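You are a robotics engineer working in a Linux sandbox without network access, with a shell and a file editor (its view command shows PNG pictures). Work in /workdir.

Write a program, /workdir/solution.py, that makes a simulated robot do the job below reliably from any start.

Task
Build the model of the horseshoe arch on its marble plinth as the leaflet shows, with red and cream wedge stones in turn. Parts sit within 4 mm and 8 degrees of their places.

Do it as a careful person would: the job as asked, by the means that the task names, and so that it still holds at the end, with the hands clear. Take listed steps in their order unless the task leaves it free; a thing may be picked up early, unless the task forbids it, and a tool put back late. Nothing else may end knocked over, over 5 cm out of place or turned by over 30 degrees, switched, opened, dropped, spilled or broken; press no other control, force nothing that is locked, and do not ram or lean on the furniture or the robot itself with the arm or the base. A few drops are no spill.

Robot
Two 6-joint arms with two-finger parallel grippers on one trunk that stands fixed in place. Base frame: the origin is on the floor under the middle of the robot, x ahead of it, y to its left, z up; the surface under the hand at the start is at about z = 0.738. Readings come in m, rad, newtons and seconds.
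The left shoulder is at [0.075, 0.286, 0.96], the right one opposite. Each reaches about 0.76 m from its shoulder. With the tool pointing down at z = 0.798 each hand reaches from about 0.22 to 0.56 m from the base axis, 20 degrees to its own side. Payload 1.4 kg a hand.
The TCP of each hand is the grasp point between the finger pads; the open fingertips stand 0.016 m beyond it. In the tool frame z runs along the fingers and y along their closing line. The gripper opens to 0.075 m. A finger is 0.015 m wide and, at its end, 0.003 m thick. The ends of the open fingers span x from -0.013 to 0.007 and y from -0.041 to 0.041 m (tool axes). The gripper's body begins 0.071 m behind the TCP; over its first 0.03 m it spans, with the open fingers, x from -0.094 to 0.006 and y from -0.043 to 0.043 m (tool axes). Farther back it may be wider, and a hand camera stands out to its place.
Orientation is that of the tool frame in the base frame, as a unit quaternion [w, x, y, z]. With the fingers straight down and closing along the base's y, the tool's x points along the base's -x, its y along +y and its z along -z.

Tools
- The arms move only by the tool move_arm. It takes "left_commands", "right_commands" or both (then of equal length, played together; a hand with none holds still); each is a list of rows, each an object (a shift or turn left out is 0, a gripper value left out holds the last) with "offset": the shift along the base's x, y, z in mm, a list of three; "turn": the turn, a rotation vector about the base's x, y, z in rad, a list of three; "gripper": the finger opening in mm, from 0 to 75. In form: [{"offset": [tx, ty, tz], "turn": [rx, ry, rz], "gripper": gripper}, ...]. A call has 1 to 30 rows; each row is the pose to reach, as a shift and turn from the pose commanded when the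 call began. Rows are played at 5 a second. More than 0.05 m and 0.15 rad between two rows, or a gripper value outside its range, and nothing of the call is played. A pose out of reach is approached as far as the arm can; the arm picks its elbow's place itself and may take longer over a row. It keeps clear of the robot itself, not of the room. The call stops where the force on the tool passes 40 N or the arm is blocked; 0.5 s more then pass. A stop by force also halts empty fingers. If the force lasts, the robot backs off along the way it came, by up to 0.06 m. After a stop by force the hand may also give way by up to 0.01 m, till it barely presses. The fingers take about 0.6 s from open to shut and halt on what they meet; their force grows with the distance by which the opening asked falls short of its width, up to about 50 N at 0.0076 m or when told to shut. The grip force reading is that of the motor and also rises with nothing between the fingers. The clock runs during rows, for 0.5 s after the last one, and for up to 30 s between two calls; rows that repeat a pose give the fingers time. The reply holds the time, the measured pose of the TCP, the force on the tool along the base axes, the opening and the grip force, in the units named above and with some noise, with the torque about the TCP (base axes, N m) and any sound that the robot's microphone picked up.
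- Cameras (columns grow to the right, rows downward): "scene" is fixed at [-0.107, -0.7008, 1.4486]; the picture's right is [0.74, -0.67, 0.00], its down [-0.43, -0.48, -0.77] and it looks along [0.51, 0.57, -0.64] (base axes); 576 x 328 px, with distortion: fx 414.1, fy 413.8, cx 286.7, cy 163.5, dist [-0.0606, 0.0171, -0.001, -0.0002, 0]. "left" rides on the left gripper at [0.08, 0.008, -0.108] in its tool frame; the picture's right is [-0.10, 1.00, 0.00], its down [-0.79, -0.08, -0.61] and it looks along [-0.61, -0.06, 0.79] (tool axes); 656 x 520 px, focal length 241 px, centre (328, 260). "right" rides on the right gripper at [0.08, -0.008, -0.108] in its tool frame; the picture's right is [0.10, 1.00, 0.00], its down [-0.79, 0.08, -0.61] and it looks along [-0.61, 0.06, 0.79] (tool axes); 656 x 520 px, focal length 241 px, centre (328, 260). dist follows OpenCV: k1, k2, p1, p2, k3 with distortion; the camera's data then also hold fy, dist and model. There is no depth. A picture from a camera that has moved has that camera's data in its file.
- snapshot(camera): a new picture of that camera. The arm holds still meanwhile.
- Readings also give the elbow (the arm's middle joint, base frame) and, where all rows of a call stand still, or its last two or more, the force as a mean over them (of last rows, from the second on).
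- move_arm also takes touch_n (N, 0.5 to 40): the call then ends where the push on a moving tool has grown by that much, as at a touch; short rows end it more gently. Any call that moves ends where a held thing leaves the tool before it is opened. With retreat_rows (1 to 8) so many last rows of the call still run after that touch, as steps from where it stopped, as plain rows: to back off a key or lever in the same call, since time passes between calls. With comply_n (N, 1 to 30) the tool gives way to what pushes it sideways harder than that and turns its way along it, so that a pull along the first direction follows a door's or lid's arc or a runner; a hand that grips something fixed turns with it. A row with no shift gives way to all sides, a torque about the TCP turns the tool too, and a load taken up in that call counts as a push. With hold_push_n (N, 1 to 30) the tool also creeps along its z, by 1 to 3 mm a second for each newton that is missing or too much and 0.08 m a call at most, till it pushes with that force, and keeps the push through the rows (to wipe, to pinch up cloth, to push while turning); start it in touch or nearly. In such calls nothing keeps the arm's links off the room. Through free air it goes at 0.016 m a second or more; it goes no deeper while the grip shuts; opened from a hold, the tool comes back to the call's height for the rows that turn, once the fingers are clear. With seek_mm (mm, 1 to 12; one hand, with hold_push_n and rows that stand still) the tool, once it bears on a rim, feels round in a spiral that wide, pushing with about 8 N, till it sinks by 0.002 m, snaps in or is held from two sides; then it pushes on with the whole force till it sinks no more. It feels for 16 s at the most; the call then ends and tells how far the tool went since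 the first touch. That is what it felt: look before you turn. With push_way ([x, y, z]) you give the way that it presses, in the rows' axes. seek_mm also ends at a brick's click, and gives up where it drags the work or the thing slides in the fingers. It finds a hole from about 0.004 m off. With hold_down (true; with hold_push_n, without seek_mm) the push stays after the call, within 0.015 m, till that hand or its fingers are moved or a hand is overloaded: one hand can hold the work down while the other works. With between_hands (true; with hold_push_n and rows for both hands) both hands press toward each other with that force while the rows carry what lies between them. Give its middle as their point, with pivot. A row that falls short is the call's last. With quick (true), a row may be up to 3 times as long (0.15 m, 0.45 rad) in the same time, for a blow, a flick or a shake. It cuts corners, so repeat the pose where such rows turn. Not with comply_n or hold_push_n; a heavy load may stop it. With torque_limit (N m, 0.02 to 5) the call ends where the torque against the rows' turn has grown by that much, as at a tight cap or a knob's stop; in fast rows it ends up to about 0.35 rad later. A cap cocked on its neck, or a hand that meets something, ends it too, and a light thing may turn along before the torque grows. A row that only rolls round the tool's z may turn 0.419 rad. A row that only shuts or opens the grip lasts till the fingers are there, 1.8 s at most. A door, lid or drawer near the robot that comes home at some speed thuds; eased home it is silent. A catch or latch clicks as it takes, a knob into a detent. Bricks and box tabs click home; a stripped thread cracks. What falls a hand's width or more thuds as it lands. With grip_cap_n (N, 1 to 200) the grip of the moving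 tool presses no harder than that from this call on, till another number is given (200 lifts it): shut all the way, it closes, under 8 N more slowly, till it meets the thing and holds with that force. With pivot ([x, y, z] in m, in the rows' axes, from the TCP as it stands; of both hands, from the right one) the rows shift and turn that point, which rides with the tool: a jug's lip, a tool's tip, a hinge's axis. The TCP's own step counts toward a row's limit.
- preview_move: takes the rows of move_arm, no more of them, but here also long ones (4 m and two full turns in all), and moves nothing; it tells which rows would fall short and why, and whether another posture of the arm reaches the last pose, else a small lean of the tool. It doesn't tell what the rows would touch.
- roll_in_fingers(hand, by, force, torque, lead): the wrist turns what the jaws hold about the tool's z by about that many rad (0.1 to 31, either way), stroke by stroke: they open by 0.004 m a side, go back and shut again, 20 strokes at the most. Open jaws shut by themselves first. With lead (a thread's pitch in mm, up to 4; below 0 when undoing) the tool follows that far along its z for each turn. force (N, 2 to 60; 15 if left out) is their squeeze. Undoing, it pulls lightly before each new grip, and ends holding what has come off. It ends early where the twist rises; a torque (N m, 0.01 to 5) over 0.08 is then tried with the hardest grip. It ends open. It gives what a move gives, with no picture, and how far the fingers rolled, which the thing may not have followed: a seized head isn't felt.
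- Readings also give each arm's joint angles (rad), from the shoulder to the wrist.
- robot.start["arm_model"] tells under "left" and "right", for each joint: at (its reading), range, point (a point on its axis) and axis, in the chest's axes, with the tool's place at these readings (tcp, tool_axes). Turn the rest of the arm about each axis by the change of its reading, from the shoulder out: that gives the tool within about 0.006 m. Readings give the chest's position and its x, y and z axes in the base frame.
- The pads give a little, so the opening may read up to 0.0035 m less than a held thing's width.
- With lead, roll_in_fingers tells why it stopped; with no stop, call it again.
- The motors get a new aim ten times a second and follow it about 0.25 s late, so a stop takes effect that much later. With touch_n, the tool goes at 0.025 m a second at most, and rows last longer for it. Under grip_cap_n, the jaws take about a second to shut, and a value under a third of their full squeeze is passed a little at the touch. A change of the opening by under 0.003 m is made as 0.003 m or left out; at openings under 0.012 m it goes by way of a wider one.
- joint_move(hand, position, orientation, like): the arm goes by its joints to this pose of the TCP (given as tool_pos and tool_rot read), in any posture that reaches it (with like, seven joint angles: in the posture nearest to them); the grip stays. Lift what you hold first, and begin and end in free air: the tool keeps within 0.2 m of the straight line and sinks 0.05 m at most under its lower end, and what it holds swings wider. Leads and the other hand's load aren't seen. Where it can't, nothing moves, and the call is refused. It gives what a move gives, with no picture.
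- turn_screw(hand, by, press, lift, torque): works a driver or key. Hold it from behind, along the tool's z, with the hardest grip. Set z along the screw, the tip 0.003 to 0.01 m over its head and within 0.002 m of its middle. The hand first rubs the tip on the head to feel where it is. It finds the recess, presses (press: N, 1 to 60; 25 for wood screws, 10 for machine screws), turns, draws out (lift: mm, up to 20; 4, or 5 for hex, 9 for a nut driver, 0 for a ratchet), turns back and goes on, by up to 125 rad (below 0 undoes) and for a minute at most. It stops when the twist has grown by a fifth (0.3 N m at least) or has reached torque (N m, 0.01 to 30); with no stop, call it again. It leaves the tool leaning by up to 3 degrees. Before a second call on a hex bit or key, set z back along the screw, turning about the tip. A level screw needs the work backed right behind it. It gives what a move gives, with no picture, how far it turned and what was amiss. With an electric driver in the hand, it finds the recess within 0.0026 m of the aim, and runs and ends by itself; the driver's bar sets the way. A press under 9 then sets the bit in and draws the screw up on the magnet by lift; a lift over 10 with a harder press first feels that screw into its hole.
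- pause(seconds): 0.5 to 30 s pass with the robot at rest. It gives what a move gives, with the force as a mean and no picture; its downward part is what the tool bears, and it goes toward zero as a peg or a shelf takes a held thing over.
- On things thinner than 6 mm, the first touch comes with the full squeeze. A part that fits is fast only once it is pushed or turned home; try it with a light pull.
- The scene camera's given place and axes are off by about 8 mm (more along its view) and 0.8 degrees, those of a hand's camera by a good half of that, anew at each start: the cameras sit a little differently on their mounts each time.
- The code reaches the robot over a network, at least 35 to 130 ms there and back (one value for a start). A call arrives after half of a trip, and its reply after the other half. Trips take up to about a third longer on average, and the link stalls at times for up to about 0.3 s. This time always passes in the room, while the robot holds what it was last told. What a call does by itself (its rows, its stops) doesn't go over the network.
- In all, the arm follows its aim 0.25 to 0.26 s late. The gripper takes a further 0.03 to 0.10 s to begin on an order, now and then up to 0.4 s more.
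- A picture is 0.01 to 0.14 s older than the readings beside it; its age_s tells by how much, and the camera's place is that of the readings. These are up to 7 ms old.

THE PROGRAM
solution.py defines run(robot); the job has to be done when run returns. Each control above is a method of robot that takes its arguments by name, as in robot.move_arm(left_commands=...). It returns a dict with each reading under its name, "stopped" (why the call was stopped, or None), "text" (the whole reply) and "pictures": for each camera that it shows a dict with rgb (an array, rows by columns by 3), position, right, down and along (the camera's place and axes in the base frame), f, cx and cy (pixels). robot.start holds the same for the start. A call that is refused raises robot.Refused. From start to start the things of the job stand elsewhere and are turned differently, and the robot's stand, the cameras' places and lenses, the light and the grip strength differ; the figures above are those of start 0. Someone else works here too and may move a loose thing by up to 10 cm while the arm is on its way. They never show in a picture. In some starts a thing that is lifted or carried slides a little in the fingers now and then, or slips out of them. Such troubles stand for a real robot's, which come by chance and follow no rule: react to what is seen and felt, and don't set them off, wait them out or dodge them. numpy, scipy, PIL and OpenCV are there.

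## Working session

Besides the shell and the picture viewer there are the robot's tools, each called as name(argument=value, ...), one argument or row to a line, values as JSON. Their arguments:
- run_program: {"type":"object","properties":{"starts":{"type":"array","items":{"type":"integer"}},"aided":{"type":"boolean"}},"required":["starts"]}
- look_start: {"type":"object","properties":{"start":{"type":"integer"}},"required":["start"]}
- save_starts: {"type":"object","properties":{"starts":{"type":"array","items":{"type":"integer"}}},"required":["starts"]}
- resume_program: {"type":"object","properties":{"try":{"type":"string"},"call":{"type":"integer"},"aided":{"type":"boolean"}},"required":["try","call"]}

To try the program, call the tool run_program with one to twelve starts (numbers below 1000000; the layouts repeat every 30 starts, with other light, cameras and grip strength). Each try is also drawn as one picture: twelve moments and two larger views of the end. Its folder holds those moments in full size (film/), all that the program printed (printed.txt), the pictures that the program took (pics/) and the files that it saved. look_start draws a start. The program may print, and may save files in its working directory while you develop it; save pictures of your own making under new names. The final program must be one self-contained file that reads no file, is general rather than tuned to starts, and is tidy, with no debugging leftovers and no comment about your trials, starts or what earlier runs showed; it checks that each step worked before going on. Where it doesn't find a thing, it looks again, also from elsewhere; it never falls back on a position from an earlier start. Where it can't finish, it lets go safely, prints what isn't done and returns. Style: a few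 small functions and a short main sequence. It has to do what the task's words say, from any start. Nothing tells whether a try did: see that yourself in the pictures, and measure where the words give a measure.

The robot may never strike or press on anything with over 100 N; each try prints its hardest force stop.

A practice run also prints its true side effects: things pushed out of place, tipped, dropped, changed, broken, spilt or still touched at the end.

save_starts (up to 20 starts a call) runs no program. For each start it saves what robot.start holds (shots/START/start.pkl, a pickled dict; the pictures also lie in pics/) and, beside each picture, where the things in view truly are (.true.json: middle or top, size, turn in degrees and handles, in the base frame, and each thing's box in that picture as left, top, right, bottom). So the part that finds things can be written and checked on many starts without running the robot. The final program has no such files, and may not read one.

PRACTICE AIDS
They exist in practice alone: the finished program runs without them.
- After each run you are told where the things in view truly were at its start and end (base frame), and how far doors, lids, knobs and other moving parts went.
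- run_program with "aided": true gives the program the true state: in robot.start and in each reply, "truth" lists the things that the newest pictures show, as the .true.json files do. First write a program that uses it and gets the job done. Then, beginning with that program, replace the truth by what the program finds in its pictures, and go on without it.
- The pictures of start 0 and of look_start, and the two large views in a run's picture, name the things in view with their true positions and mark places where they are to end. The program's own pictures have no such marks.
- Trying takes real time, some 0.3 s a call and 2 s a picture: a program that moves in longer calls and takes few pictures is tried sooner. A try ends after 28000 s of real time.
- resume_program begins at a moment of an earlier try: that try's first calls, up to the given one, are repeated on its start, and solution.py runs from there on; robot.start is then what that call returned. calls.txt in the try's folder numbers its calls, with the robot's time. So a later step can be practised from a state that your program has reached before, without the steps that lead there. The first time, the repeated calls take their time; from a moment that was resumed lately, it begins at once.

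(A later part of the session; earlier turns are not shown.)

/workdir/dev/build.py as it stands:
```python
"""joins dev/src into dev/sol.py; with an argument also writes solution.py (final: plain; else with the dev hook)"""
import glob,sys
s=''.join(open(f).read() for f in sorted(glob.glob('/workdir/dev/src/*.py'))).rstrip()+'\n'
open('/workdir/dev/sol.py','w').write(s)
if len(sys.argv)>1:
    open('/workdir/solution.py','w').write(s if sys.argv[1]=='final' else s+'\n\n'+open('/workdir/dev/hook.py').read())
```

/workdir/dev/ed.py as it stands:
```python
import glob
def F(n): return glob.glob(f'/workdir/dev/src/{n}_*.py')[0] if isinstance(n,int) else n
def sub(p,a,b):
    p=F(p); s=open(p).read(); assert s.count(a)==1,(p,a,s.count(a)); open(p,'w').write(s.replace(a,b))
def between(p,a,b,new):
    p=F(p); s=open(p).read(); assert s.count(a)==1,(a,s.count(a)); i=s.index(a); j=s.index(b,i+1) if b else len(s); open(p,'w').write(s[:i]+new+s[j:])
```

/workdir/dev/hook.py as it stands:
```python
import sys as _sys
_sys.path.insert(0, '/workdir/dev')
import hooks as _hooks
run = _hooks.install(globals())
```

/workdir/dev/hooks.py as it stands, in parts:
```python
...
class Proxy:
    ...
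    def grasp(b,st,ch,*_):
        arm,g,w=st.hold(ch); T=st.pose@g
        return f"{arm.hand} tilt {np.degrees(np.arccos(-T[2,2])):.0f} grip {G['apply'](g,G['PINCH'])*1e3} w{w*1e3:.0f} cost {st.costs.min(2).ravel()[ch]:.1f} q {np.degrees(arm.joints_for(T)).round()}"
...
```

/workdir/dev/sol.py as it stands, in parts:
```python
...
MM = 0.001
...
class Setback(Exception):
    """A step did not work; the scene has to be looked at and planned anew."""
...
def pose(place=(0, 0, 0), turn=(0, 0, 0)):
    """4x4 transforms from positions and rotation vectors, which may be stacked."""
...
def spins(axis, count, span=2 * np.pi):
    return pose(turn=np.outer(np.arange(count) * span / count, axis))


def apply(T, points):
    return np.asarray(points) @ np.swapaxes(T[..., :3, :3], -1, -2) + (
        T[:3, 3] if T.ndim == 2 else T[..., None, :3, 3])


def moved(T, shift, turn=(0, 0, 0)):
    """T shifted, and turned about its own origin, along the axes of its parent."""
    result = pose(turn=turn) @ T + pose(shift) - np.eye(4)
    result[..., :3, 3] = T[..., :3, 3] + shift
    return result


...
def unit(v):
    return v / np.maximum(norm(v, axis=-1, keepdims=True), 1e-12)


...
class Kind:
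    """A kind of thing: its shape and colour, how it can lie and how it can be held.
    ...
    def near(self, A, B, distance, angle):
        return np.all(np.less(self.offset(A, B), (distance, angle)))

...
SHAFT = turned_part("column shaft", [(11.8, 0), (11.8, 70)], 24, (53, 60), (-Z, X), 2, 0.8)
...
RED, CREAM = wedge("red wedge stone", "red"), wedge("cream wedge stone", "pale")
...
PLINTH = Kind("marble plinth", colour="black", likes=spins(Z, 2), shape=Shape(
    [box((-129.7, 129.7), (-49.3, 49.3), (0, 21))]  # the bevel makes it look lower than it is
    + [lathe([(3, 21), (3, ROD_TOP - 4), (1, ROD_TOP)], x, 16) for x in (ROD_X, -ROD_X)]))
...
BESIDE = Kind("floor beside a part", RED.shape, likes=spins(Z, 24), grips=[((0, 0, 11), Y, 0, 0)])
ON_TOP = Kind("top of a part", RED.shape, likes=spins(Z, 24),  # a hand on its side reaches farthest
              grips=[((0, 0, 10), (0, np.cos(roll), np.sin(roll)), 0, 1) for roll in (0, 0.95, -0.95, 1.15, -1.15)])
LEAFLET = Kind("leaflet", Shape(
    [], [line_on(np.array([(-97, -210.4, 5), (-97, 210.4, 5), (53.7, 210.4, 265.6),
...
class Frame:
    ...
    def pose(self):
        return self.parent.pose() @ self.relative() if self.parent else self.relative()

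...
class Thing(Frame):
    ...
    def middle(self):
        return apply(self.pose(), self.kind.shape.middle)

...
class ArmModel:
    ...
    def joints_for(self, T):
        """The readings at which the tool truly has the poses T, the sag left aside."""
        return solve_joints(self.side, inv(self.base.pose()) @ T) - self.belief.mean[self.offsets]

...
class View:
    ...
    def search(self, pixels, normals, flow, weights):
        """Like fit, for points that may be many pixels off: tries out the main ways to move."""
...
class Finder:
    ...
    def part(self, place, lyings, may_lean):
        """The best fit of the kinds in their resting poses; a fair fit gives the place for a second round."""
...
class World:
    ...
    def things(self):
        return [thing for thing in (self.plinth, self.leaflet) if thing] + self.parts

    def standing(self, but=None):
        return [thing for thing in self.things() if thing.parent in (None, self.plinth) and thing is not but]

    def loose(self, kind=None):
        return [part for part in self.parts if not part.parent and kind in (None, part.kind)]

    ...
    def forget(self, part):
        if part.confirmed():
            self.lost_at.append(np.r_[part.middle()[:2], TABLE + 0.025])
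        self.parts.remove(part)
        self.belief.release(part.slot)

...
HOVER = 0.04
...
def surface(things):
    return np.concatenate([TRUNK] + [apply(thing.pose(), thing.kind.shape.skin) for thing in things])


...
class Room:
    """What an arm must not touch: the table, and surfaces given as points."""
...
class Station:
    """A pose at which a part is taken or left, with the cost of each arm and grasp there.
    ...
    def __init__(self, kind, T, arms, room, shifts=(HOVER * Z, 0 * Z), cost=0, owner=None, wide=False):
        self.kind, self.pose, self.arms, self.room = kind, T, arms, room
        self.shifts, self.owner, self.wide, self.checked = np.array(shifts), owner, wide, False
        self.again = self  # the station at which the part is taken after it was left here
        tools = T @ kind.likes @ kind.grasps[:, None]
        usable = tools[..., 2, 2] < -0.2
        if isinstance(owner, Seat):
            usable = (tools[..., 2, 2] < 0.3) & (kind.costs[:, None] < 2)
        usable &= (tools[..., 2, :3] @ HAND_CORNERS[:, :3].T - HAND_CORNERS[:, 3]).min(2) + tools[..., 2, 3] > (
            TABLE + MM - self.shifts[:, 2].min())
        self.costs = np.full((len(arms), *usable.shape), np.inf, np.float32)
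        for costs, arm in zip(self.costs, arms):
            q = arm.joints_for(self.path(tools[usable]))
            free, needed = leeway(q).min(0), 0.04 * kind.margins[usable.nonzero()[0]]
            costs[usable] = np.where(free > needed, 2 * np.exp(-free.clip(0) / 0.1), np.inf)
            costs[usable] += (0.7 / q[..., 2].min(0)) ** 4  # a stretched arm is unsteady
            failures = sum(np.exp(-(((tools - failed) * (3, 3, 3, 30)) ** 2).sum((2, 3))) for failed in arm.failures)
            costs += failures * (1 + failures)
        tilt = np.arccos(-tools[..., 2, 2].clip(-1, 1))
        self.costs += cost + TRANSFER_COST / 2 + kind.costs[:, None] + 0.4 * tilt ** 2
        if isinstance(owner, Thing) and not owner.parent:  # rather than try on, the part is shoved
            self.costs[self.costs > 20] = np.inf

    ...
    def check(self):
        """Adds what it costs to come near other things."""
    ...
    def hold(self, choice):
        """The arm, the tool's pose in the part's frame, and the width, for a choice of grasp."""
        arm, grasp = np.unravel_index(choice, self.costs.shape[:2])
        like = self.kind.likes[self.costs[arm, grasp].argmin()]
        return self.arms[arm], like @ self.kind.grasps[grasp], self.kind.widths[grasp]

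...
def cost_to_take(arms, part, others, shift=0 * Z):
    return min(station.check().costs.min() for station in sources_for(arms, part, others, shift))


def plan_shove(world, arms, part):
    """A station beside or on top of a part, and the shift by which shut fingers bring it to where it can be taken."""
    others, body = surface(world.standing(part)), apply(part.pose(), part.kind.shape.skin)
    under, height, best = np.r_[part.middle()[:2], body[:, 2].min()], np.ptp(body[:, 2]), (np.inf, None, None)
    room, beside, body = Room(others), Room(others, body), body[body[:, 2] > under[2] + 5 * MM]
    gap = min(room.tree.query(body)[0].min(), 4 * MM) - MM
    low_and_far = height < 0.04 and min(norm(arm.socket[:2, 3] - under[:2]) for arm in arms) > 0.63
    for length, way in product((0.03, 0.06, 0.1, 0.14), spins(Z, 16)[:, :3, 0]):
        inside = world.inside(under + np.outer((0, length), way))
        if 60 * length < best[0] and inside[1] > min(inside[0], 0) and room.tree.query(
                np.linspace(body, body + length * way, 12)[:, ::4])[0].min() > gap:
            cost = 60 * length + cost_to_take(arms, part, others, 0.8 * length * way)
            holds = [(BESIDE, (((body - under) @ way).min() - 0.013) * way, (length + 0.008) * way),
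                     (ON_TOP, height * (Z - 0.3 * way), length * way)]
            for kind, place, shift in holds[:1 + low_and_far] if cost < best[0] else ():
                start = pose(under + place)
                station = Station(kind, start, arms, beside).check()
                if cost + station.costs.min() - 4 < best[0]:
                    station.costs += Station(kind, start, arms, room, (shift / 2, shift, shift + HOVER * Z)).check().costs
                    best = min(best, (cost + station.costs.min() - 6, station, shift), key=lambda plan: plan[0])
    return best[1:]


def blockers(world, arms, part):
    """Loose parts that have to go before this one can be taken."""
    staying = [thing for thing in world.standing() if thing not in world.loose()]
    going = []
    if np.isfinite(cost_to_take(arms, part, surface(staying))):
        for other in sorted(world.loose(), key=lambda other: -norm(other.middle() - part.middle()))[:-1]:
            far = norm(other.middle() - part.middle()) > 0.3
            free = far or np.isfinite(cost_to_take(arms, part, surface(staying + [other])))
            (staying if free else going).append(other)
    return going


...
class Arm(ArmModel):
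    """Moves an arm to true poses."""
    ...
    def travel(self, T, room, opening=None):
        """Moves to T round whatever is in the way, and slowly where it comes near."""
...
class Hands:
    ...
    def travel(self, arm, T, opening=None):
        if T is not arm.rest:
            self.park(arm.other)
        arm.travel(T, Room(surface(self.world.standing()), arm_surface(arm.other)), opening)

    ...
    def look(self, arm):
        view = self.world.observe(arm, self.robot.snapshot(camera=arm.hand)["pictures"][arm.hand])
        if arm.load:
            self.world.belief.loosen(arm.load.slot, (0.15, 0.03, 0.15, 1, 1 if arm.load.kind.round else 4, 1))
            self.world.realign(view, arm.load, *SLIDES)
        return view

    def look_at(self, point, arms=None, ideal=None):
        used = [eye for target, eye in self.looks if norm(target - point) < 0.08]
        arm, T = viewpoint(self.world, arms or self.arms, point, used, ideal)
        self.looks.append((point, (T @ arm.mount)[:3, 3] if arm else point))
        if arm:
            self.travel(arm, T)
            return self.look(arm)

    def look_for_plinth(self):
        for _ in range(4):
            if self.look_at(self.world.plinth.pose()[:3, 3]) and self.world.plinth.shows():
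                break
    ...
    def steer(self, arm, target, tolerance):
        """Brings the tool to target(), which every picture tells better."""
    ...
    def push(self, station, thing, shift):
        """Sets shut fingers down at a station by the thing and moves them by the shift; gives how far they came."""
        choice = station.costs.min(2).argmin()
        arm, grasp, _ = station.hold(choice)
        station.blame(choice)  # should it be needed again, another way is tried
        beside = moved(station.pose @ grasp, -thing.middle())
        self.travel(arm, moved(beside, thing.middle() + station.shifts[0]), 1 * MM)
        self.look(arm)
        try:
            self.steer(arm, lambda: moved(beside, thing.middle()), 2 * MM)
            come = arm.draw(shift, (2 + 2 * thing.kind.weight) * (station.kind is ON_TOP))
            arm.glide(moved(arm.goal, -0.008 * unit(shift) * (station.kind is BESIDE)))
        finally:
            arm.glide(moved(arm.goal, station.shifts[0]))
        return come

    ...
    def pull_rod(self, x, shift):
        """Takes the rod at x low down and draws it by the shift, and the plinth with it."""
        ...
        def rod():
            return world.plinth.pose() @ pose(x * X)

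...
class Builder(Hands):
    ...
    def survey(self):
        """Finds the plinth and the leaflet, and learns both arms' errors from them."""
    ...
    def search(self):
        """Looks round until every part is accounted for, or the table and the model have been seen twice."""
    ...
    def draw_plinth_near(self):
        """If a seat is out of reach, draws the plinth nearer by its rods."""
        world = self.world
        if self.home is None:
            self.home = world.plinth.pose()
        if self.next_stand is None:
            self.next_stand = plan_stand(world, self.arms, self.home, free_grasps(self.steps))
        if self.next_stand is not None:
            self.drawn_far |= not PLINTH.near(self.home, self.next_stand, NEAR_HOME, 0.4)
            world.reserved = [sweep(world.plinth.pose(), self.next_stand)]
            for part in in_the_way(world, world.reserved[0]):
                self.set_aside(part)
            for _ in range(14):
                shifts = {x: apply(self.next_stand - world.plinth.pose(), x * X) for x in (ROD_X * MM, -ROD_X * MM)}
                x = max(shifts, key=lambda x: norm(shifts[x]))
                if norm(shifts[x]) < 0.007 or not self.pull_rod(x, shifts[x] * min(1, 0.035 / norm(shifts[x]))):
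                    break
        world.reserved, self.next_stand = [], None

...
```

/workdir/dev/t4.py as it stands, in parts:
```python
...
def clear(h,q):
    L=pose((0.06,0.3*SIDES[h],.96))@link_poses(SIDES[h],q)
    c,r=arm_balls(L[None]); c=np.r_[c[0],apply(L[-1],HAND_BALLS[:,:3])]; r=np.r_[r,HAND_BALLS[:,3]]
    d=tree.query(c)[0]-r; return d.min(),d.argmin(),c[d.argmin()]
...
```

```bash
cd /workdir/runs; for r in $(ls -d 0*_start* | tail -2); do echo $r; grep -h " X " $r/log.txt | cut -c17-150; done
```

```text
049_start1003
 X column capital 13 3 r 0.703 tilt 54 way.z -0.8 roll -89
  X  path 3:-4.8 13:-4.1 25:-4.0 30:-3.8 31:-2.1
 X  moved 2 of 29, dz 0
 X column capital 13 6 r 0.700 tilt 54 way.z -0.8 roll 86
  X  path 4:-6.6 14:-6.3 27:-6.1 28:-3.0
 X  moved 1 of 27, dz 0
 X springer block 16 4 r 0.692 tilt 66 way.z 0.8 roll -92
  X  path 3:-6.0 6:-6.0 12:-6.3 22:-5.8 29:-5.9 30:-2.0
 X  moved 4 of 29, dz 0
 X springer block 16 7 r 0.695 tilt 66 way.z 0.6 roll 93
  X  path 5:-10.2 3:-10.5 7:-9.9 15:-10.1 24:-9.6 30:-9.9 27:-4.7
 X  moved 3 of 30, dz 0
 X red wedge stone 8 3 r 0.624 tilt 58 way.z -0.8 roll 63
  X  path 5:-9.0 15:-8.7 31:-7.8 32:-4.2
 X  moved 7 of 31, dz 0
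 X red wedge stone 8 6 r 0.622 tilt 58 way.z -0.8 roll 74
  X  path 5:-9.0 15:-9.0 30:-8.7 32:-3.1
 X  moved 25 of 30, dz 0
 X column foot -8 3 r 0.686 tilt 55 way.z -0.6 roll 65
  X  path 2:-2.4 21:-16.5 36:-17.5 36:2.4
 X  moved 0 of 35, dz 0
049_start65
 X column capital 13 3 r 0.730 tilt 66 way.z -0.9 roll 77
  X  path 4:-7.4 15:-8.2 30:-7.6 31:-3.9
 X  moved 0 of 30, dz 0
 X column capital 13 6 r 0.730 tilt 56 way.z -0.8 roll 101
  X  path 5:-8.5 15:-7.8 30:-8.4 31:-3.6
 X  moved 13 of 30, dz 0
 X springer block 16 4 r 0.609 tilt 54 way.z 0.6 roll 86
  X  path 4:-6.8 5:-6.8 13:-6.8 28:-6.7 32:-6.3 32:-4.8
 X  moved 5 of 31, dz -0
 X springer block 16 7 r 0.612 tilt 54 way.z 0.6 roll -88
  X  path 6:-7.6 5:-6.7 11:-7.5 19:-7.1 29:-6.6 30:-2.7
 X  moved 2 of 29, dz 0
 X red wedge stone 8 3 r 0.636 tilt 60 way.z -0.9 roll 56
  X  path 6:-9.0 17:-8.9 33:-8.6 34:-1.8
 X  moved 4 of 33, dz -0
 X red wedge stone 8 6 r 0.632 tilt 54 way.z -0.8 roll 81
  X  path 7:-9.5 18:-9.8 46:-29.4 48:-2.1
 X  moved 2 of 45, dz 0
 X column foot -8 3 r 0.717 tilt 55 way.z -0.8 roll 94
  X  path 4:-5.5 19:-15.2 38:-16.2 40:-2.3
 X  moved 22 of 37, dz 0
```

```bash
cd /workdir/dev; export OMP_NUM_THREADS=1; python - <<'E'
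from ed import *
between(20,'ON_TOP = Kind(','LEAFLET = Kind(','''BROW = Kind("far top edge of a part", RED.shape, likes=spins(Z, 48),  # a hand on its side reaches farthest
            grips=[((0, 0, 9), (0, np.cos(roll), np.sin(roll)), 0, 1) for roll in (0.95, -0.95, 1.1, -1.1)])
''')
between(50,'def plan_shove','def blockers','''def plan_shove(world, arms, part):
    """A station beside a part or over its far edge, and the shift by which shut fingers bring it within grasp."""
    others, body = surface(world.standing(part)), apply(part.pose(), part.kind.shape.skin)
    under, best = np.r_[part.middle()[:2], body[:, 2].min()], (np.inf, None, None)
    low_and_far = np.ptp(body[:, 2]) < 0.04 and min(norm(arm.socket[:2, 3] - under[:2]) for arm in arms) > 0.63
    room, beside, body = Room(others), Room(others, body), body[body[:, 2] > under[2] + 5 * MM]
    gap = min(room.tree.query(body)[0].min(), 4 * MM) - MM
    for length, way in product((0.03, 0.06, 0.1, 0.14), spins(Z, 16)[:, :3, 0]):
        inside = world.inside(under + np.outer((0, length), way))
        if 60 * length > best[0] or inside[1] < min(inside[0], 0) or room.tree.query(
                np.linspace(body, body + length * way, 12)[:, ::4])[0].min() < gap:
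            continue
        cost, shift = 60 * length + cost_to_take(arms, part, others, 0.8 * length * way), (length + 0.008) * way
        brow = body[(body @ (Z - way) - np.abs((body - under) @ np.cross(way, Z))).argmax()]
        holds = [(BESIDE, under + (((body - under) @ way).min() - 0.013) * way), (BROW, brow - 4 * MM * way)]
        for kind, place in holds[:1 + low_and_far] if cost < best[0] else ():
            station = Station(kind, pose(place), arms, beside)
            station.costs[:, (station.tools[..., :3, 2] @ way > -0.55) & (kind is BROW)] = np.inf
            if cost + station.check().costs.min() - 4 < best[0]:
                path = (shift / 2, shift, shift + HOVER * Z)
                station.costs += Station(kind, pose(place), arms, room, path).check().costs
                best = min(best, (cost + station.costs.min() - 6, station, shift), key=lambda plan: plan[0])
    return best[1:]


''')
sub(50,'        tools = T @ kind.likes @ kind.grasps[:, None]\n','        self.tools = tools = T @ kind.likes @ kind.grasps[:, None]\n')
sub(60,'(2 + 2 * thing.kind.weight) * (station.kind is ON_TOP))','(1.5 + 1.5 * thing.kind.weight) * (station.kind is BROW))')
E
grep -n "self.tools\|\.tools" src/*.py | cut -c1-120
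```

```text
src/50_planning.py:113:        self.tools = tools = T @ kind.likes @ kind.grasps[:, None]
src/50_planning.py:299:            station.costs[:, (station.tools[..., :3, 2] @ way > -0.55) & (kind is BROW)] = np.inf
```

```bash
cd /workdir/dev; export OMP_NUM_THREADS=1; python - <<'E'
from ed import *
sub(50,'        self.tools = tools = T @','        tools = T @')
sub(50,'''            station.costs[:, (station.tools[..., :3, 2] @ way > -0.55) & (kind is BROW)] = np.inf
''','''            if kind is BROW:  # the fingers have to slant down over the edge
                station.costs[:, (kind.likes @ kind.grasps[:, None])[..., :3, 2] @ (way + Z) > -1.25] = np.inf
''')
sub(60,'''        self.look(arm)
        try:
            self.steer(arm, lambda: rod() @ grasp, 2.5 * MM)''','''        self.look(arm)
        if not PLINTH.near(station.pose, rod(), 0.008, 0.1):
            raise Setback("the plinth was moved")
        try:
            self.steer(arm, lambda: rod() @ grasp, 2.5 * MM)''')
sub(60,'''        beside = moved(station.pose @ grasp, -thing.middle())
        self.travel(arm, moved(beside, thing.middle() + station.shifts[0]), 1 * MM)
        self.look(arm)
''','''        planned, beside = thing.pose(), moved(station.pose @ grasp, -thing.middle())
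        self.travel(arm, moved(beside, thing.middle() + station.shifts[0]), 1 * MM)
        self.look(arm)
        if thing not in self.world.things() or not thing.kind.near(planned, thing.pose(), 0.008, 0.12):
            raise Setback(f"the {thing.kind.name} is not where it was")
''')
E
python build.py x
cat > x1.py <<'E'
def _adv(self):
    global cost_to_take
    w=self.world; self.survey(); self.search()
    strain=Arm.strain
    def s2(a,T,f):
        strain(a,T,f); _z.append('%.0f:%.1f'%(norm((a.pose()-_s[0])[:2,3])*1e3,(a.pose()-_s[0])[2,3]*1e3))
    Arm.strain=s2
    draw=Arm.draw
    def d2(a,shift,press=0):
        _s[:]=[a.pose()]; _z.clear(); r=draw(a,shift,press); log('X  path',*_z); return r
    Arm.draw=d2
    R=lambda m:min(norm(a.socket[:2,3]-m[:2]) for a in self.arms)
    cost_to_take=lambda arms,part,others,shift: 0 if R(part.middle()+shift)<R(part.middle())-0.026 else np.inf
    BESIDE.costs=BESIDE.costs+50
    for m in [p.middle() for p in sorted(w.loose(),key=lambda p:R(p.middle())) if R(p.middle())>0.63 and p.kind is not SHAFT]:
      try:
        part=min(w.loose(),key=lambda p:norm(p.middle()-m)); m=part.middle(); kind=part.kind
        st,shift=plan_shove(w,self.arms,part)
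        if not st: log('X none',kind.name,R(m)); continue
        way=unit(shift); arm,g,_=st.hold(st.costs.min(2).argmin()); T=st.pose@g
        log('X',kind.name,st.kind.name,'r %.3f tilt %.0f'%(R(m),np.degrees(np.arccos(-T[2,2]))),'way.z %.1f'%(way@T[:3,2]),np.degrees(arm.joints_for(T)).round())
        come=self.push(st,part,shift)
        w.forget(part); w.upset=True; self.looks.clear(); self.search()
        q=min(w.loose(kind),key=lambda p:norm(p.middle()-m)); log('X  moved %.0f of %.0f, side %.0f dz %.0f'%((q.middle()-m)@way*1e3,come@way*1e3,(q.middle()-m)@np.cross(Z,way)*1e3,(q.middle()-m)[2]*1e3))
      except Setback as e: log('X setback',e)
    return False
_s,_z,_p=[],[],[]
Builder.advance=_adv
Builder.undone=lambda s:[]
E
```

```text
(no output)
```

run_program(
  starts=[65,1003,1056],
  aided=true,
)

```text
start 65: the program ran to its end; ended at 163 s after 76 calls; force stops 0; side effects: none; picture: runs/050_start65/film.png
truly, at the start (base frame, m): marble plinth middle [0.584, -0.007, 0.83], turned -85.0 degrees; column foot middle [0.685, -0.041, 0.758], turned -113.0 degrees; column shaft middle [0.683, 0.13, 0.785], turned 67.0 degrees; column capital middle [0.579, 0.254, 0.762], turned 169.0 degrees; springer block middle [0.664, 0.337, 0.768], turned -134.0 degrees; column foot middle [0.765, -0.161, 0.758], turned 139.0 degrees; column shaft middle [0.577, -0.399, 0.785], turned 70.0 degrees; column capital middle [0.793, -0.328, 0.762], turned -138.0 degrees; springer block middle [0.646, -0.321, 0.768], turned 53.0 degrees; tympanum panel middle [0.421, 0.298, 0.794], turned -87.0 degrees; red wedge stone middle [0.436, 0.184, 0.762], turned -92.0 degrees; cream wedge stone middle [0.559, -0.195, 0.762], turned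 -119.0 degrees; red wedge stone middle [0.658, 0.204, 0.762], turned -112.0 degrees; cream wedge stone middle [0.572, -0.319, 0.762], turned -88.0 degrees; red wedge stone middle [0.477, -0.052, 0.762], turned -55.0 degrees; cream wedge stone middle [0.446, 0.106, 0.762], turned -103.0 degrees
truly, at the end (base frame, m): marble plinth middle [0.584, -0.007, 0.83], turned -85.0 degrees; column foot middle [0.685, -0.041, 0.758], turned -113.0 degrees; column shaft middle [0.683, 0.13, 0.785], turned 67.0 degrees; column capital middle [0.579, 0.254, 0.762], turned 169.0 degrees; column foot middle [0.733, -0.176, 0.758], turned 141.0 degrees; column shaft middle [0.577, -0.399, 0.785], turned 70.0 degrees; column capital middle [0.764, -0.304, 0.762], turned -148.0 degrees; springer block middle [0.646, -0.321, 0.768], turned 53.0 degrees; tympanum panel middle [0.421, 0.298, 0.794], turned -87.0 degrees; red wedge stone middle [0.436, 0.184, 0.762], turned -92.0 degrees; cream wedge stone middle [0.559, -0.195, 0.762], turned -119.0 degrees; red wedge stone middle [0.658, 0.204, 0.762], turned -112.0 degrees; cream wedge stone middle [0.572, -0.319, 0.762], turned -88.0 degrees; red wedge stone middle [0.477, -0.052, 0.762], turned -55.0 degrees; cream wedge stone middle [0.446, 0.106, 0.762], turned -103.0 degrees; red wedge stone middle [0.64, -0.212, 0.762], turned -82.0 degrees
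0 setbacks; calls 76 pics 22 cpu 35 MB 215 real 154; The arch is built.

start 1003: the program ran to its end; ended at 120 s after 52 calls; force stops 0; side effects: none; picture: runs/050_start1003/film.png
truly, at the start (base frame, m): marble plinth middle [0.616, -0.019, 0.829], turned -85.0 degrees; column foot middle [0.736, 0.162, 0.757], turned -142.0 degrees; column shaft middle [0.644, 0.174, 0.784], turned 10.0 degrees; column capital middle [0.675, 0.354, 0.761], turned 172.0 degrees; springer block middle [0.749, 0.401, 0.767], turned 144.0 degrees; column foot middle [0.648, -0.205, 0.757], turned 20.0 degrees; column shaft middle [0.515, -0.365, 0.784], turned 126.0 degrees; column capital middle [0.749, -0.197, 0.761], turned 33.0 degrees; springer block middle [0.645, -0.397, 0.767], turned 109.0 degrees; tympanum panel middle [0.467, 0.362, 0.794], turned -146.0 degrees; red wedge stone middle [0.479, 0.176, 0.762], turned -60.0 degrees; cream wedge stone middle [0.597, -0.272, 0.762], turned -103.0 degrees; red wedge stone middle [0.686, 0.268, 0.762], turned -56.0 degrees; cream wedge stone middle [0.57, -0.196, 0.762], turned -59.0 degrees; red wedge stone middle [0.503, -0.103, 0.762], turned -57.0 degrees; cream wedge stone middle [0.589, 0.195, 0.762], turned -78.0 degrees
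truly, at the end (base frame, m): marble plinth middle [0.616, -0.019, 0.829], turned -85.0 degrees; column foot middle [0.702, 0.193, 0.757], turned -144.0 degrees; column shaft middle [0.644, 0.174, 0.784], turned 10.0 degrees; column capital middle [0.675, 0.354, 0.761], turned 172.0 degrees; springer block middle [0.749, 0.401, 0.767], turned 144.0 degrees; column foot middle [0.648, -0.205, 0.757], turned 20.0 degrees; column shaft middle [0.515, -0.365, 0.784], turned 126.0 degrees; column capital middle [0.734, -0.196, 0.761], turned 35.0 degrees; springer block middle [0.645, -0.397, 0.767], turned 109.0 degrees; tympanum panel middle [0.467, 0.362, 0.794], turned -146.0 degrees; red wedge stone middle [0.479, 0.176, 0.762], turned -60.0 degrees; cream wedge stone middle [0.597, -0.272, 0.762], turned -103.0 degrees; red wedge stone middle [0.686, 0.268, 0.762], turned -56.0 degrees; cream wedge stone middle [0.57, -0.196, 0.762], turned -59.0 degrees; red wedge stone middle [0.503, -0.103, 0.762], turned -57.0 degrees; cream wedge stone middle [0.589, 0.195, 0.762], turned -78.0 degrees
0 setbacks; calls 52 pics 15 cpu 29 MB 213 real 112; The arch is built.

start 1056: the program ran to its end; ended at 147 s after 62 calls; force stops 0; side effects: none; picture: runs/050_start1056/film.png
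truly, at the start (base frame, m): marble plinth middle [0.298, 0.542, 0.829], turned -55.0 degrees; column foot middle [0.007, 0.788, 0.757], turned 140.0 degrees; column shaft middle [0.131, 0.738, 0.784], turned -84.0 degrees; column capital middle [0.348, 0.662, 0.761], turned 49.0 degrees; springer block middle [0.214, 1.009, 0.767], turned 46.0 degrees; column foot middle [0.553, 0.33, 0.757], turned 40.0 degrees; column shaft middle [0.615, 0.509, 0.784], turned 179.0 degrees; column capital middle [0.504, 0.527, 0.761], turned -43.0 degrees; springer block middle [0.654, 0.171, 0.767], turned 150.0 degrees; tympanum panel middle [0.055, 0.877, 0.793], turned -83.0 degrees; red wedge stone middle [0.039, 0.647, 0.761], turned -84.0 degrees; cream wedge stone middle [0.41, 0.392, 0.761], turned -53.0 degrees; red wedge stone middle [0.283, 0.789, 0.761], turned -44.0 degrees; cream wedge stone middle [0.369, 0.261, 0.761], turned -61.0 degrees; red wedge stone middle [0.222, 0.435, 0.761], turned -36.0 degrees; cream wedge stone middle [0.122, 0.64, 0.761], turned -48.0 degrees
truly, at the end (base frame, m): marble plinth middle [0.298, 0.542, 0.829], turned -55.0 degrees; column foot middle [0.007, 0.788, 0.757], turned 140.0 degrees; column shaft middle [0.131, 0.738, 0.784], turned -84.0 degrees; column capital middle [0.348, 0.662, 0.761], turned 49.0 degrees; springer block middle [0.243, 0.954, 0.767], turned 55.0 degrees; column foot middle [0.553, 0.33, 0.757], turned 40.0 degrees; column shaft middle [0.615, 0.509, 0.784], turned 179.0 degrees; column capital middle [0.504, 0.527, 0.761], turned -43.0 degrees; tympanum panel middle [0.055, 0.877, 0.793], turned -83.0 degrees; red wedge stone middle [0.039, 0.647, 0.761], turned -84.0 degrees; cream wedge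 stone middle [0.41, 0.392, 0.761], turned -53.0 degrees; red wedge stone middle [0.283, 0.789, 0.761], turned -44.0 degrees; cream wedge stone middle [0.369, 0.261, 0.761], turned -61.0 degrees; red wedge stone middle [0.222, 0.435, 0.761], turned -36.0 degrees; cream wedge stone middle [0.122, 0.64, 0.761], turned -48.0 degrees; red wedge stone middle [0.552, 0.41, 0.761], turned -61.0 degrees
0 setbacks; calls 62 pics 23 cpu 36 MB 198 real 135; The arch is built.
```

```bash
cd /workdir/runs; for r in $(ls -d 0*_start* | tail -3); do echo $r; grep -h " X " $r/log.txt | cut -c17-170; done
```

```text
050_start1003
 X column foot far top edge of a part r 0.685 tilt 55 way.z -0.8 [ 5. 78. 47. -1. 74. 74.]
  X  path 5:-9.4 14:-9.1 27:-8.6 40:-7.8 53:-7.5 66:-6.6 68:-4.7
 X  moved 46 of 66, side 3 dz 0
 X none springer block 0.691503644616395
 X column capital far top edge of a part r 0.702 tilt 54 way.z -0.8 [ 12.  76.  51.  -2.  90. -89.]
  X  path 3:-7.1 14:-7.3 26:-6.1 39:-5.8 51:-6.2 66:-8.3 67:-3.5
 X  moved 15 of 66, side -1 dz 0
050_start1056
 X springer block far top edge of a part r 0.729 tilt 60 way.z -0.8 [-81.  78.  49.  -8.  94. 102.]
  X  path 3:-6.2 12:-6.4 20:-5.7 29:-6.5 38:-6.8 49:-6.9 61:-6.8 68:-6.7 68:-2.8
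 X  moved 62 of 68, side 6 dz 0
050_start65
 X red wedge stone far top edge of a part r 0.641 tilt 55 way.z -0.8 [  6.  64.  75. -15.  76.  68.]
  X  path 4:-6.9 14:-6.9 27:-6.3 39:-6.2 51:-6.3 63:-5.6 68:-5.6 69:-2.1
 X  moved 61 of 68, side -3 dz -0
 X none column foot 0.6808278448242507
 X column foot far top edge of a part r 0.722 tilt 55 way.z -0.8 [ 15.  81.  43.  -0.  90. -98.]
  X  path 5:-9.6 15:-9.7 30:-7.5 43:-7.2 57:-7.0 70:-6.8 71:-2.7
 X  moved 35 of 70, side 0 dz 0
 X column capital far top edge of a part r 0.737 tilt 62 way.z -0.8 [ -1.  85.  34.  -0. 112.  76.]
  X  path 4:-5.0 12:-6.8 23:-9.8 32:-8.2 40:-8.3 52:-8.0 64:-8.3 69:-8.0 68:-4.1
 X  moved 37 of 69, side 3 dz 0
```

```bash
cd /workdir/dev; export OMP_NUM_THREADS=1; python - <<'E'
from ed import *
sub(50,'''        holds = [(BESIDE, under + (((body - under) @ way).min() - 0.013) * way), (BROW, brow - 4 * MM * way)]
        for kind, place in holds[:1 + low_and_far] if cost < best[0] else ():
            station = Station(kind, pose(place), arms, beside)
''','''        holds = [(BESIDE, under + (((body - under) @ way).min() - 0.013) * way)]
        holds += [(BROW, brow - beyond * way) for beyond in (9 * MM, 4 * MM) if low_and_far]
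        for rank, (kind, place) in enumerate(holds) if cost < best[0] else ():
            station = Station(kind, pose(place), arms, beside, cost=rank ** 2)
''')
sub(20,'np.sin(roll)), 0, 1) for roll','np.sin(roll)), 0, 0) for roll')
sub(60,'''                if norm(shifts[x]) < 0.007 or not self.pull_rod(x, shifts[x] * min(1, 0.035 / norm(shifts[x]))):
''','''                length = min(norm(shifts[x]), 0.035) + 3 * MM  # the arm's give takes up the last bit
                if length < 0.01 or not self.pull_rod(x, length * unit(shifts[x])):
''')
E
cp cfg0.json cfg.json; python build.py x
```

```text
(no output)
```

run_program(
  starts=[25,1029,1044,1003,65,1056,1009],
  aided=true,
)

```text
start 25: the program ran to its end; ended at 1580 s after 787 calls; force stops 0; side effects: none; picture: runs/051_start25/film.png
truly, at the start (base frame, m): marble plinth middle [0.588, 0.063, 0.829], turned -92.0 degrees; column foot middle [0.644, 0.558, 0.757], turned 123.0 degrees; column shaft middle [0.503, 0.184, 0.784], turned 7.0 degrees; column capital middle [0.468, 0.248, 0.761], turned -1.0 degrees; springer block middle [0.69, 0.222, 0.767], turned -152.0 degrees; column foot middle [0.649, -0.333, 0.757], turned 179.0 degrees; column shaft middle [0.448, -0.262, 0.784], turned -156.0 degrees; column capital middle [0.557, -0.203, 0.761], turned 86.0 degrees; springer block middle [0.684, -0.067, 0.767], turned -167.0 degrees; tympanum panel middle [0.635, 0.409, 0.793], turned 159.0 degrees; red wedge stone middle [0.536, 0.329, 0.762], turned -90.0 degrees; cream wedge stone middle [0.577, -0.123, 0.762], turned -69.0 degrees; red wedge stone middle [0.7, 0.295, 0.762], turned -85.0 degrees; cream wedge stone middle [0.489, -0.099, 0.762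], turned -70.0 degrees; red wedge stone middle [0.493, 0.036, 0.762], turned -82.0 degrees; cream wedge stone middle [0.559, 0.235, 0.762], turned -103.0 degrees
truly, at the end (base frame, m): marble plinth middle [0.468, 0.073, 0.829], turned -92.0 degrees; column foot middle [0.471, 0.145, 0.779], turned 75.0 degrees; column shaft middle [0.471, 0.145, 0.822], turned 2.0 degrees; column capital middle [0.471, 0.145, 0.869], turned -5.0 degrees; springer block middle [0.471, 0.141, 0.899], turned 87.0 degrees; column foot middle [0.465, 0.001, 0.779], turned -150.0 degrees; column shaft middle [0.465, 0.001, 0.822], turned -115.0 degrees; column capital middle [0.465, 0.001, 0.869], turned 111.0 degrees; springer block middle [0.466, 0.005, 0.899], turned -93.0 degrees; tympanum panel middle [0.468, 0.073, 0.933], turned 88.0 degrees; red wedge stone middle [0.47, 0.147, 0.93], turned -92.0 degrees; cream wedge stone middle [0.467, 0.047, 0.986], turned 88.0 degrees; cream wedge stone middle [0.469, 0.099, 0.986], turned 88.0 degrees; red wedge stone middle [0.47, 0.121, 0.973], turned 88.0 degrees; red wedge stone middle [0.467, 0.073, 0.99], turned 88.0 degrees; cream wedge stone middle [0.471, 0.137, 0.953], turned -92.0 degrees
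6 setbacks; calls 787 pics 263 cpu 202 MB 266 real 1668; Not in place: marble plinth

start 1029: the program ran to its end; ended at 1511 s after 705 calls; force stops 0; side effects: none; picture: runs/051_start1029/film.png
truly, at the start (base frame, m): marble plinth middle [0.611, 0.024, 0.828], turned -94.0 degrees; column foot middle [0.639, 0.41, 0.756], turned -171.0 degrees; column shaft middle [0.558, 0.276, 0.783], turned 12.0 degrees; column capital middle [0.629, 0.275, 0.76], turned -117.0 degrees; springer block middle [0.481, 0.128, 0.766], turned 172.0 degrees; column foot middle [0.483, -0.33, 0.756], turned -49.0 degrees; column shaft middle [0.615, -0.414, 0.783], turned 92.0 degrees; column capital middle [0.49, -0.248, 0.76], turned 106.0 degrees; springer block middle [0.594, -0.32, 0.766], turned 146.0 degrees; tympanum panel middle [0.394, 0.441, 0.793], turned -82.0 degrees; red wedge stone middle [0.401, 0.188, 0.761], turned -93.0 degrees; cream wedge stone middle [0.48, -0.028, 0.761], turned -56.0 degrees; red wedge stone middle [0.573, 0.347, 0.761], turned -102.0 degrees; cream wedge stone middle [0.53, -0.158, 0.761], turned -89.0 degrees; red wedge stone middle [0.412, 0.005, 0.761], turned -76.0 degrees; cream wedge stone middle [0.466, 0.225, 0.761], turned -58.0 degrees
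truly, at the end (base frame, m): marble plinth middle [0.489, 0.027, 0.828], turned -92.0 degrees; column foot middle [0.491, 0.099, 0.778], turned 179.0 degrees; column shaft middle [0.491, 0.099, 0.821], turned -11.0 degrees; column capital middle [0.491, 0.099, 0.868], turned -148.0 degrees; springer block middle [0.491, 0.095, 0.898], turned 88.0 degrees; column foot middle [0.487, -0.045, 0.778], turned -154.0 degrees; column shaft middle [0.487, -0.045, 0.821], turned 138.0 degrees; column capital middle [0.487, -0.045, 0.868], turned 122.0 degrees; springer block middle [0.487, -0.041, 0.898], turned -92.0 degrees; tympanum panel middle [0.489, 0.026, 0.933], turned 88.0 degrees; red wedge stone middle [0.492, 0.101, 0.929], turned -92.0 degrees; cream wedge stone middle [0.488, 0.001, 0.985], turned -92.0 degrees; red wedge stone middle [0.488, -0.021, 0.972], turned 88.0 degrees; cream wedge stone middle [0.487, -0.038, 0.953], turned -92.0 degrees; red wedge stone middle [0.486, -0.047, 0.929], turned -92.0 degrees; cream wedge stone middle [0.492, 0.092, 0.953], turned -92.0 degrees
6 setbacks; calls 705 pics 229 cpu 190 MB 292 real 1539; Not in place: marble plinth

start 1044: the program ran to its end; ended at 1757 s after 823 calls; force stops 0; side effects: none; picture: runs/051_start1044/film.png
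truly, at the start (base frame, m): marble plinth middle [0.629, 0.03, 0.829], turned -84.0 degrees; column foot middle [0.518, 0.379, 0.757], turned -141.0 degrees; column shaft middle [0.589, 0.327, 0.784], turned 25.0 degrees; column capital middle [0.718, 0.229, 0.761], turned 116.0 degrees; springer block middle [0.506, 0.469, 0.767], turned 26.0 degrees; column foot middle [0.58, -0.343, 0.757], turned -145.0 degrees; column shaft middle [0.656, -0.146, 0.784], turned 77.0 degrees; column capital middle [0.77, -0.297, 0.761], turned -141.0 degrees; springer block middle [0.569, -0.428, 0.767], turned -116.0 degrees; tympanum panel middle [0.41, 0.419, 0.793], turned 84.0 degrees; red wedge stone middle [0.56, 0.217, 0.762], turned -112.0 degrees; cream wedge stone middle [0.521, -0.12, 0.762], turned -58.0 degrees; red wedge stone middle [0.619, 0.254, 0.762], turned -70.0 degrees; cream wedge stone middle [0.557, -0.256, 0.762], turned -122.0 degrees; red wedge stone middle [0.527, 0.042, 0.762], turned -87.0 degrees; cream wedge stone middle [0.44, 0.155, 0.762], turned -113.0 degrees
truly, at the end (base frame, m): marble plinth middle [0.481, 0.012, 0.829], turned -82.0 degrees; column foot middle [0.471, 0.084, 0.779], turned 167.0 degrees; column shaft middle [0.471, 0.084, 0.822], turned 5.0 degrees; column capital middle [0.471, 0.083, 0.869], turned 122.0 degrees; springer block middle [0.471, 0.079, 0.899], turned 98.0 degrees; column foot middle [0.491, -0.059, 0.779], turned -119.0 degrees; column shaft middle [0.49, -0.059, 0.822], turned 82.0 degrees; column capital middle [0.49, -0.06, 0.869], turned -120.0 degrees; springer block middle [0.49, -0.055, 0.899], turned -82.0 degrees; tympanum panel middle [0.481, 0.012, 0.934], turned -81.0 degrees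; red wedge stone middle [0.473, 0.059, 0.973], turned 99.0 degrees; cream wedge stone middle [0.476, 0.037, 0.986], turned 99.0 degrees; red wedge stone middle [0.469, 0.084, 0.93], turned -81.0 degrees; cream wedge stone middle [0.491, -0.052, 0.953], turned 98.0 degrees; red wedge stone middle [0.487, -0.036, 0.973], turned -81.0 degrees; cream wedge stone middle [0.484, -0.014, 0.986], turned 99.0 degrees
8 setbacks; calls 823 pics 268 cpu 244 MB 332 real 1773; Not in place: marble plinth

start 1003: the program ran to its end; ended at 1920 s after 915 calls; force stops 0; side effects: none; picture: runs/051_start1003/film.png
truly, at the start (base frame, m): marble plinth middle [0.616, -0.019, 0.829], turned -85.0 degrees; column foot middle [0.736, 0.162, 0.757], turned -142.0 degrees; column shaft middle [0.644, 0.174, 0.784], turned 10.0 degrees; column capital middle [0.675, 0.354, 0.761], turned 172.0 degrees; springer block middle [0.749, 0.401, 0.767], turned 144.0 degrees; column foot middle [0.648, -0.205, 0.757], turned 20.0 degrees; column shaft middle [0.515, -0.365, 0.784], turned 126.0 degrees; column capital middle [0.749, -0.197, 0.761], turned 33.0 degrees; springer block middle [0.645, -0.397, 0.767], turned 109.0 degrees; tympanum panel middle [0.467, 0.362, 0.794], turned -146.0 degrees; red wedge stone middle [0.479, 0.176, 0.762], turned -60.0 degrees; cream wedge stone middle [0.597, -0.272, 0.762], turned -103.0 degrees; red wedge stone middle [0.686, 0.268, 0.762], turned -56.0 degrees; cream wedge stone middle [0.57, -0.196, 0.762], turned -59.0 degrees; red wedge stone middle [0.503, -0.103, 0.762], turned -57.0 degrees; cream wedge stone middle [0.589, 0.195, 0.762], turned -78.0 degrees
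truly, at the end (base frame, m): marble plinth middle [0.506, -0.033, 0.829], turned -84.0 degrees; column foot middle [0.498, 0.038, 0.779], turned -176.0 degrees; column shaft middle [0.497, 0.039, 0.822], turned -2.0 degrees; column capital middle [0.497, 0.039, 0.869], turned 116.0 degrees; springer block middle [0.498, 0.034, 0.899], turned 97.0 degrees; column foot middle [0.514, -0.104, 0.779], turned 37.0 degrees; column shaft middle [0.514, -0.105, 0.822], turned 151.0 degrees; column capital middle [0.514, -0.105, 0.869], turned 48.0 degrees; springer block middle [0.514, -0.101, 0.899], turned -83.0 degrees; tympanum panel middle [0.506, -0.034, 0.934], turned 97.0 degrees; red wedge stone middle [0.497, 0.04, 0.93], turned -83.0 degrees; cream wedge stone middle [0.514, -0.098, 0.953], turned -83.0 degrees; red wedge stone middle [0.511, -0.082, 0.973], turned 97.0 degrees; cream wedge stone middle [0.503, -0.008, 0.986], turned 97.0 degrees; red wedge stone middle [0.5, 0.014, 0.973], turned 97.0 degrees; cream wedge stone middle [0.509, -0.06, 0.986], turned 98.0 degrees
9 setbacks; calls 915 pics 306 cpu 250 MB 291 real 2034; Not in place: marble plinth

start 65: the program ran to its end; ended at 2072 s after 973 calls; force stops 0; side effects: none; picture: runs/051_start65/film.png
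truly, at the start (base frame, m): marble plinth middle [0.584, -0.007, 0.83], turned -85.0 degrees; column foot middle [0.685, -0.041, 0.758], turned -113.0 degrees; column shaft middle [0.683, 0.13, 0.785], turned 67.0 degrees; column capital middle [0.579, 0.254, 0.762], turned 169.0 degrees; springer block middle [0.664, 0.337, 0.768], turned -134.0 degrees; column foot middle [0.765, -0.161, 0.758], turned 139.0 degrees; column shaft middle [0.577, -0.399, 0.785], turned 70.0 degrees; column capital middle [0.793, -0.328, 0.762], turned -138.0 degrees; springer block middle [0.646, -0.321, 0.768], turned 53.0 degrees; tympanum panel middle [0.421, 0.298, 0.794], turned -87.0 degrees; red wedge stone middle [0.436, 0.184, 0.762], turned -92.0 degrees; cream wedge stone middle [0.559, -0.195, 0.762], turned -119.0 degrees; red wedge stone middle [0.658, 0.204, 0.762], turned -112.0 degrees; cream wedge stone middle [0.572, -0.319, 0.762], turned -88.0 degrees; red wedge stone middle [0.477, -0.052, 0.762], turned -55.0 degrees; cream wedge stone middle [0.446, 0.106, 0.762], turned -103.0 degrees
truly, at the end (base frame, m): marble plinth middle [0.474, -0.023, 0.83], turned -83.0 degrees; column foot middle [0.482, -0.094, 0.78], turned -138.0 degrees; column shaft middle [0.466, 0.05, 0.823], turned 47.0 degrees; column capital middle [0.465, 0.049, 0.87], turned 103.0 degrees; springer block middle [0.466, 0.045, 0.9], turned 96.0 degrees; column foot middle [0.465, 0.048, 0.78], turned -156.0 degrees; column shaft middle [0.483, -0.095, 0.823], turned 96.0 degrees; column capital middle [0.482, -0.095, 0.87], turned -177.0 degrees; springer block middle [0.482, -0.09, 0.9], turned -83.0 degrees; tympanum panel middle [0.474, -0.023, 0.934], turned -83.0 degrees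; red wedge stone middle [0.465, 0.05, 0.93], turned -83.0 degrees; cream wedge stone middle [0.481, -0.087, 0.954], turned -84.0 degrees; red wedge stone middle [0.48, -0.071, 0.974], turned 96.0 degrees; cream wedge stone middle [0.471, 0.002, 0.986], turned 97.0 degrees; red wedge stone middle [0.469, 0.024, 0.973], turned 97.0 degrees; cream wedge stone middle [0.467, 0.041, 0.954], turned -83.0 degrees
15 setbacks; calls 973 pics 324 cpu 290 MB 416 real 2131; Not in place: marble plinth

start 1056: the program ran to its end; ended at 1479 s after 535 calls; force stops 0; side effects: none; picture: runs/051_start1056/film.png
truly, at the start (base frame, m): marble plinth middle [0.298, 0.542, 0.829], turned -55.0 degrees; column foot middle [0.007, 0.788, 0.757], turned 140.0 degrees; column shaft middle [0.131, 0.738, 0.784], turned -84.0 degrees; column capital middle [0.348, 0.662, 0.761], turned 49.0 degrees; springer block middle [0.214, 1.009, 0.767], turned 46.0 degrees; column foot middle [0.553, 0.33, 0.757], turned 40.0 degrees; column shaft middle [0.615, 0.509, 0.784], turned 179.0 degrees; column capital middle [0.504, 0.527, 0.761], turned -43.0 degrees; springer block middle [0.654, 0.171, 0.767], turned 150.0 degrees; tympanum panel middle [0.055, 0.877, 0.793], turned -83.0 degrees; red wedge stone middle [0.039, 0.647, 0.761], turned -84.0 degrees; cream wedge stone middle [0.41, 0.392, 0.761], turned -53.0 degrees; red wedge stone middle [0.283, 0.789, 0.761], turned -44.0 degrees; cream wedge stone middle [0.369, 0.261, 0.761], turned -61.0 degrees; red wedge stone middle [0.222, 0.435, 0.761], turned -36.0 degrees; cream wedge stone middle [0.122, 0.64, 0.761], turned -48.0 degrees
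truly, at the end (base frame, m): marble plinth middle [0.266, 0.545, 0.829], turned -65.0 degrees; column foot middle [0.236, 0.61, 0.779], turned 105.0 degrees; column shaft middle [0.296, 0.48, 0.822], turned -145.0 degrees; column capital middle [0.296, 0.48, 0.869], turned 27.0 degrees; springer block middle [0.214, 1.009, 0.767], turned 46.0 degrees; column foot middle [0.296, 0.48, 0.779], turned 79.0 degrees; column shaft middle [0.236, 0.61, 0.822], turned -108.0 degrees; column capital middle [0.236, 0.611, 0.869], turned -13.0 degrees; springer block middle [0.294, 0.484, 0.899], turned -65.0 degrees; tympanum panel middle [0.055, 0.877, 0.793], turned -83.0 degrees; red wedge stone middle [0.039, 0.647, 0.761], turned -84.0 degrees; cream wedge stone middle [0.41, 0.392, 0.761], turned -53.0 degrees; red wedge stone middle [0.283, 0.789, 0.761], turned -44.0 degrees; cream wedge stone middle [0.369, 0.261, 0.761], turned -61.0 degrees; red wedge stone middle [0.222, 0.435, 0.761], turned -36.0 degrees; cream wedge stone middle [0.122, 0.64, 0.761], turned -48.0 degrees
7 setbacks; calls 535 pics 183 cpu 490 MB 457 real 1560; Not in place: springer block, tympanum panel, red wedge stone, red wedge stone, cream wedge stone, cream wedge stone, red wedge stone, red wedge stone, cream wedge stone, cream wedge stone, red wedge stone

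start 1009: the program ran to its end; ended at 1302 s after 609 calls; force stops 0; side effects: none; picture: runs/051_start1009/film.png
truly, at the start (base frame, m): marble plinth middle [0.491, -0.246, 0.829], turned -82.0 degrees; column foot middle [0.457, 0.101, 0.757], turned -45.0 degrees; column shaft middle [0.591, -0.152, 0.784], turned 94.0 degrees; column capital middle [0.349, 0.065, 0.761], turned 33.0 degrees; springer block middle [0.562, 0.105, 0.767], turned 6.0 degrees; column foot middle [0.399, -0.614, 0.757], turned -42.0 degrees; column shaft middle [0.613, -0.556, 0.784], turned 165.0 degrees; column capital middle [0.387, -0.385, 0.761], turned -125.0 degrees; springer block middle [0.732, -0.438, 0.767], turned 0.0 degrees; tympanum panel middle [0.708, 0.211, 0.793], turned -40.0 degrees; red wedge stone middle [0.372, -0.091, 0.762], turned -102.0 degrees; cream wedge stone middle [0.534, -0.477, 0.762], turned -75.0 degrees; red wedge stone middle [0.551, 0.047, 0.762], turned -101.0 degrees; cream wedge stone middle [0.434, -0.516, 0.762], turned -99.0 degrees; red wedge stone middle [0.381, -0.29, 0.762], turned -73.0 degrees; cream wedge stone middle [0.473, -0.038, 0.762], turned -93.0 degrees
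truly, at the end (base frame, m): marble plinth middle [0.483, -0.247, 0.829], turned -63.0 degrees; column foot middle [0.515, -0.312, 0.779], turned 40.0 degrees; column shaft middle [0.451, -0.182, 0.822], turned 71.0 degrees; column capital middle [0.514, -0.311, 0.869], turned -19.0 degrees; springer block middle [0.512, -0.307, 0.899], turned -63.0 degrees; column foot middle [0.451, -0.182, 0.779], turned -123.0 degrees; column shaft middle [0.514, -0.311, 0.822], turned -168.0 degrees; column capital middle [0.45, -0.182, 0.869], turned -97.0 degrees; springer block middle [0.452, -0.186, 0.899], turned 116.0 degrees; tympanum panel middle [0.482, -0.247, 0.934], turned -63.0 degrees; red wedge stone middle [0.515, -0.312, 0.93], turned 117.0 degrees; cream wedge stone middle [0.47, -0.224, 0.986], turned -63.0 degrees; red wedge stone middle [0.46, -0.204, 0.973], turned 117.0 degrees; cream wedge stone middle [0.511, -0.304, 0.954], turned -63.0 degrees; red wedge stone middle [0.449, -0.181, 0.93], turned 117.0 degrees; cream wedge stone middle [0.494, -0.269, 0.986], turned 117.0 degrees
1 setbacks; calls 609 pics 206 cpu 176 MB 268 real 1338; The arch is built.
```

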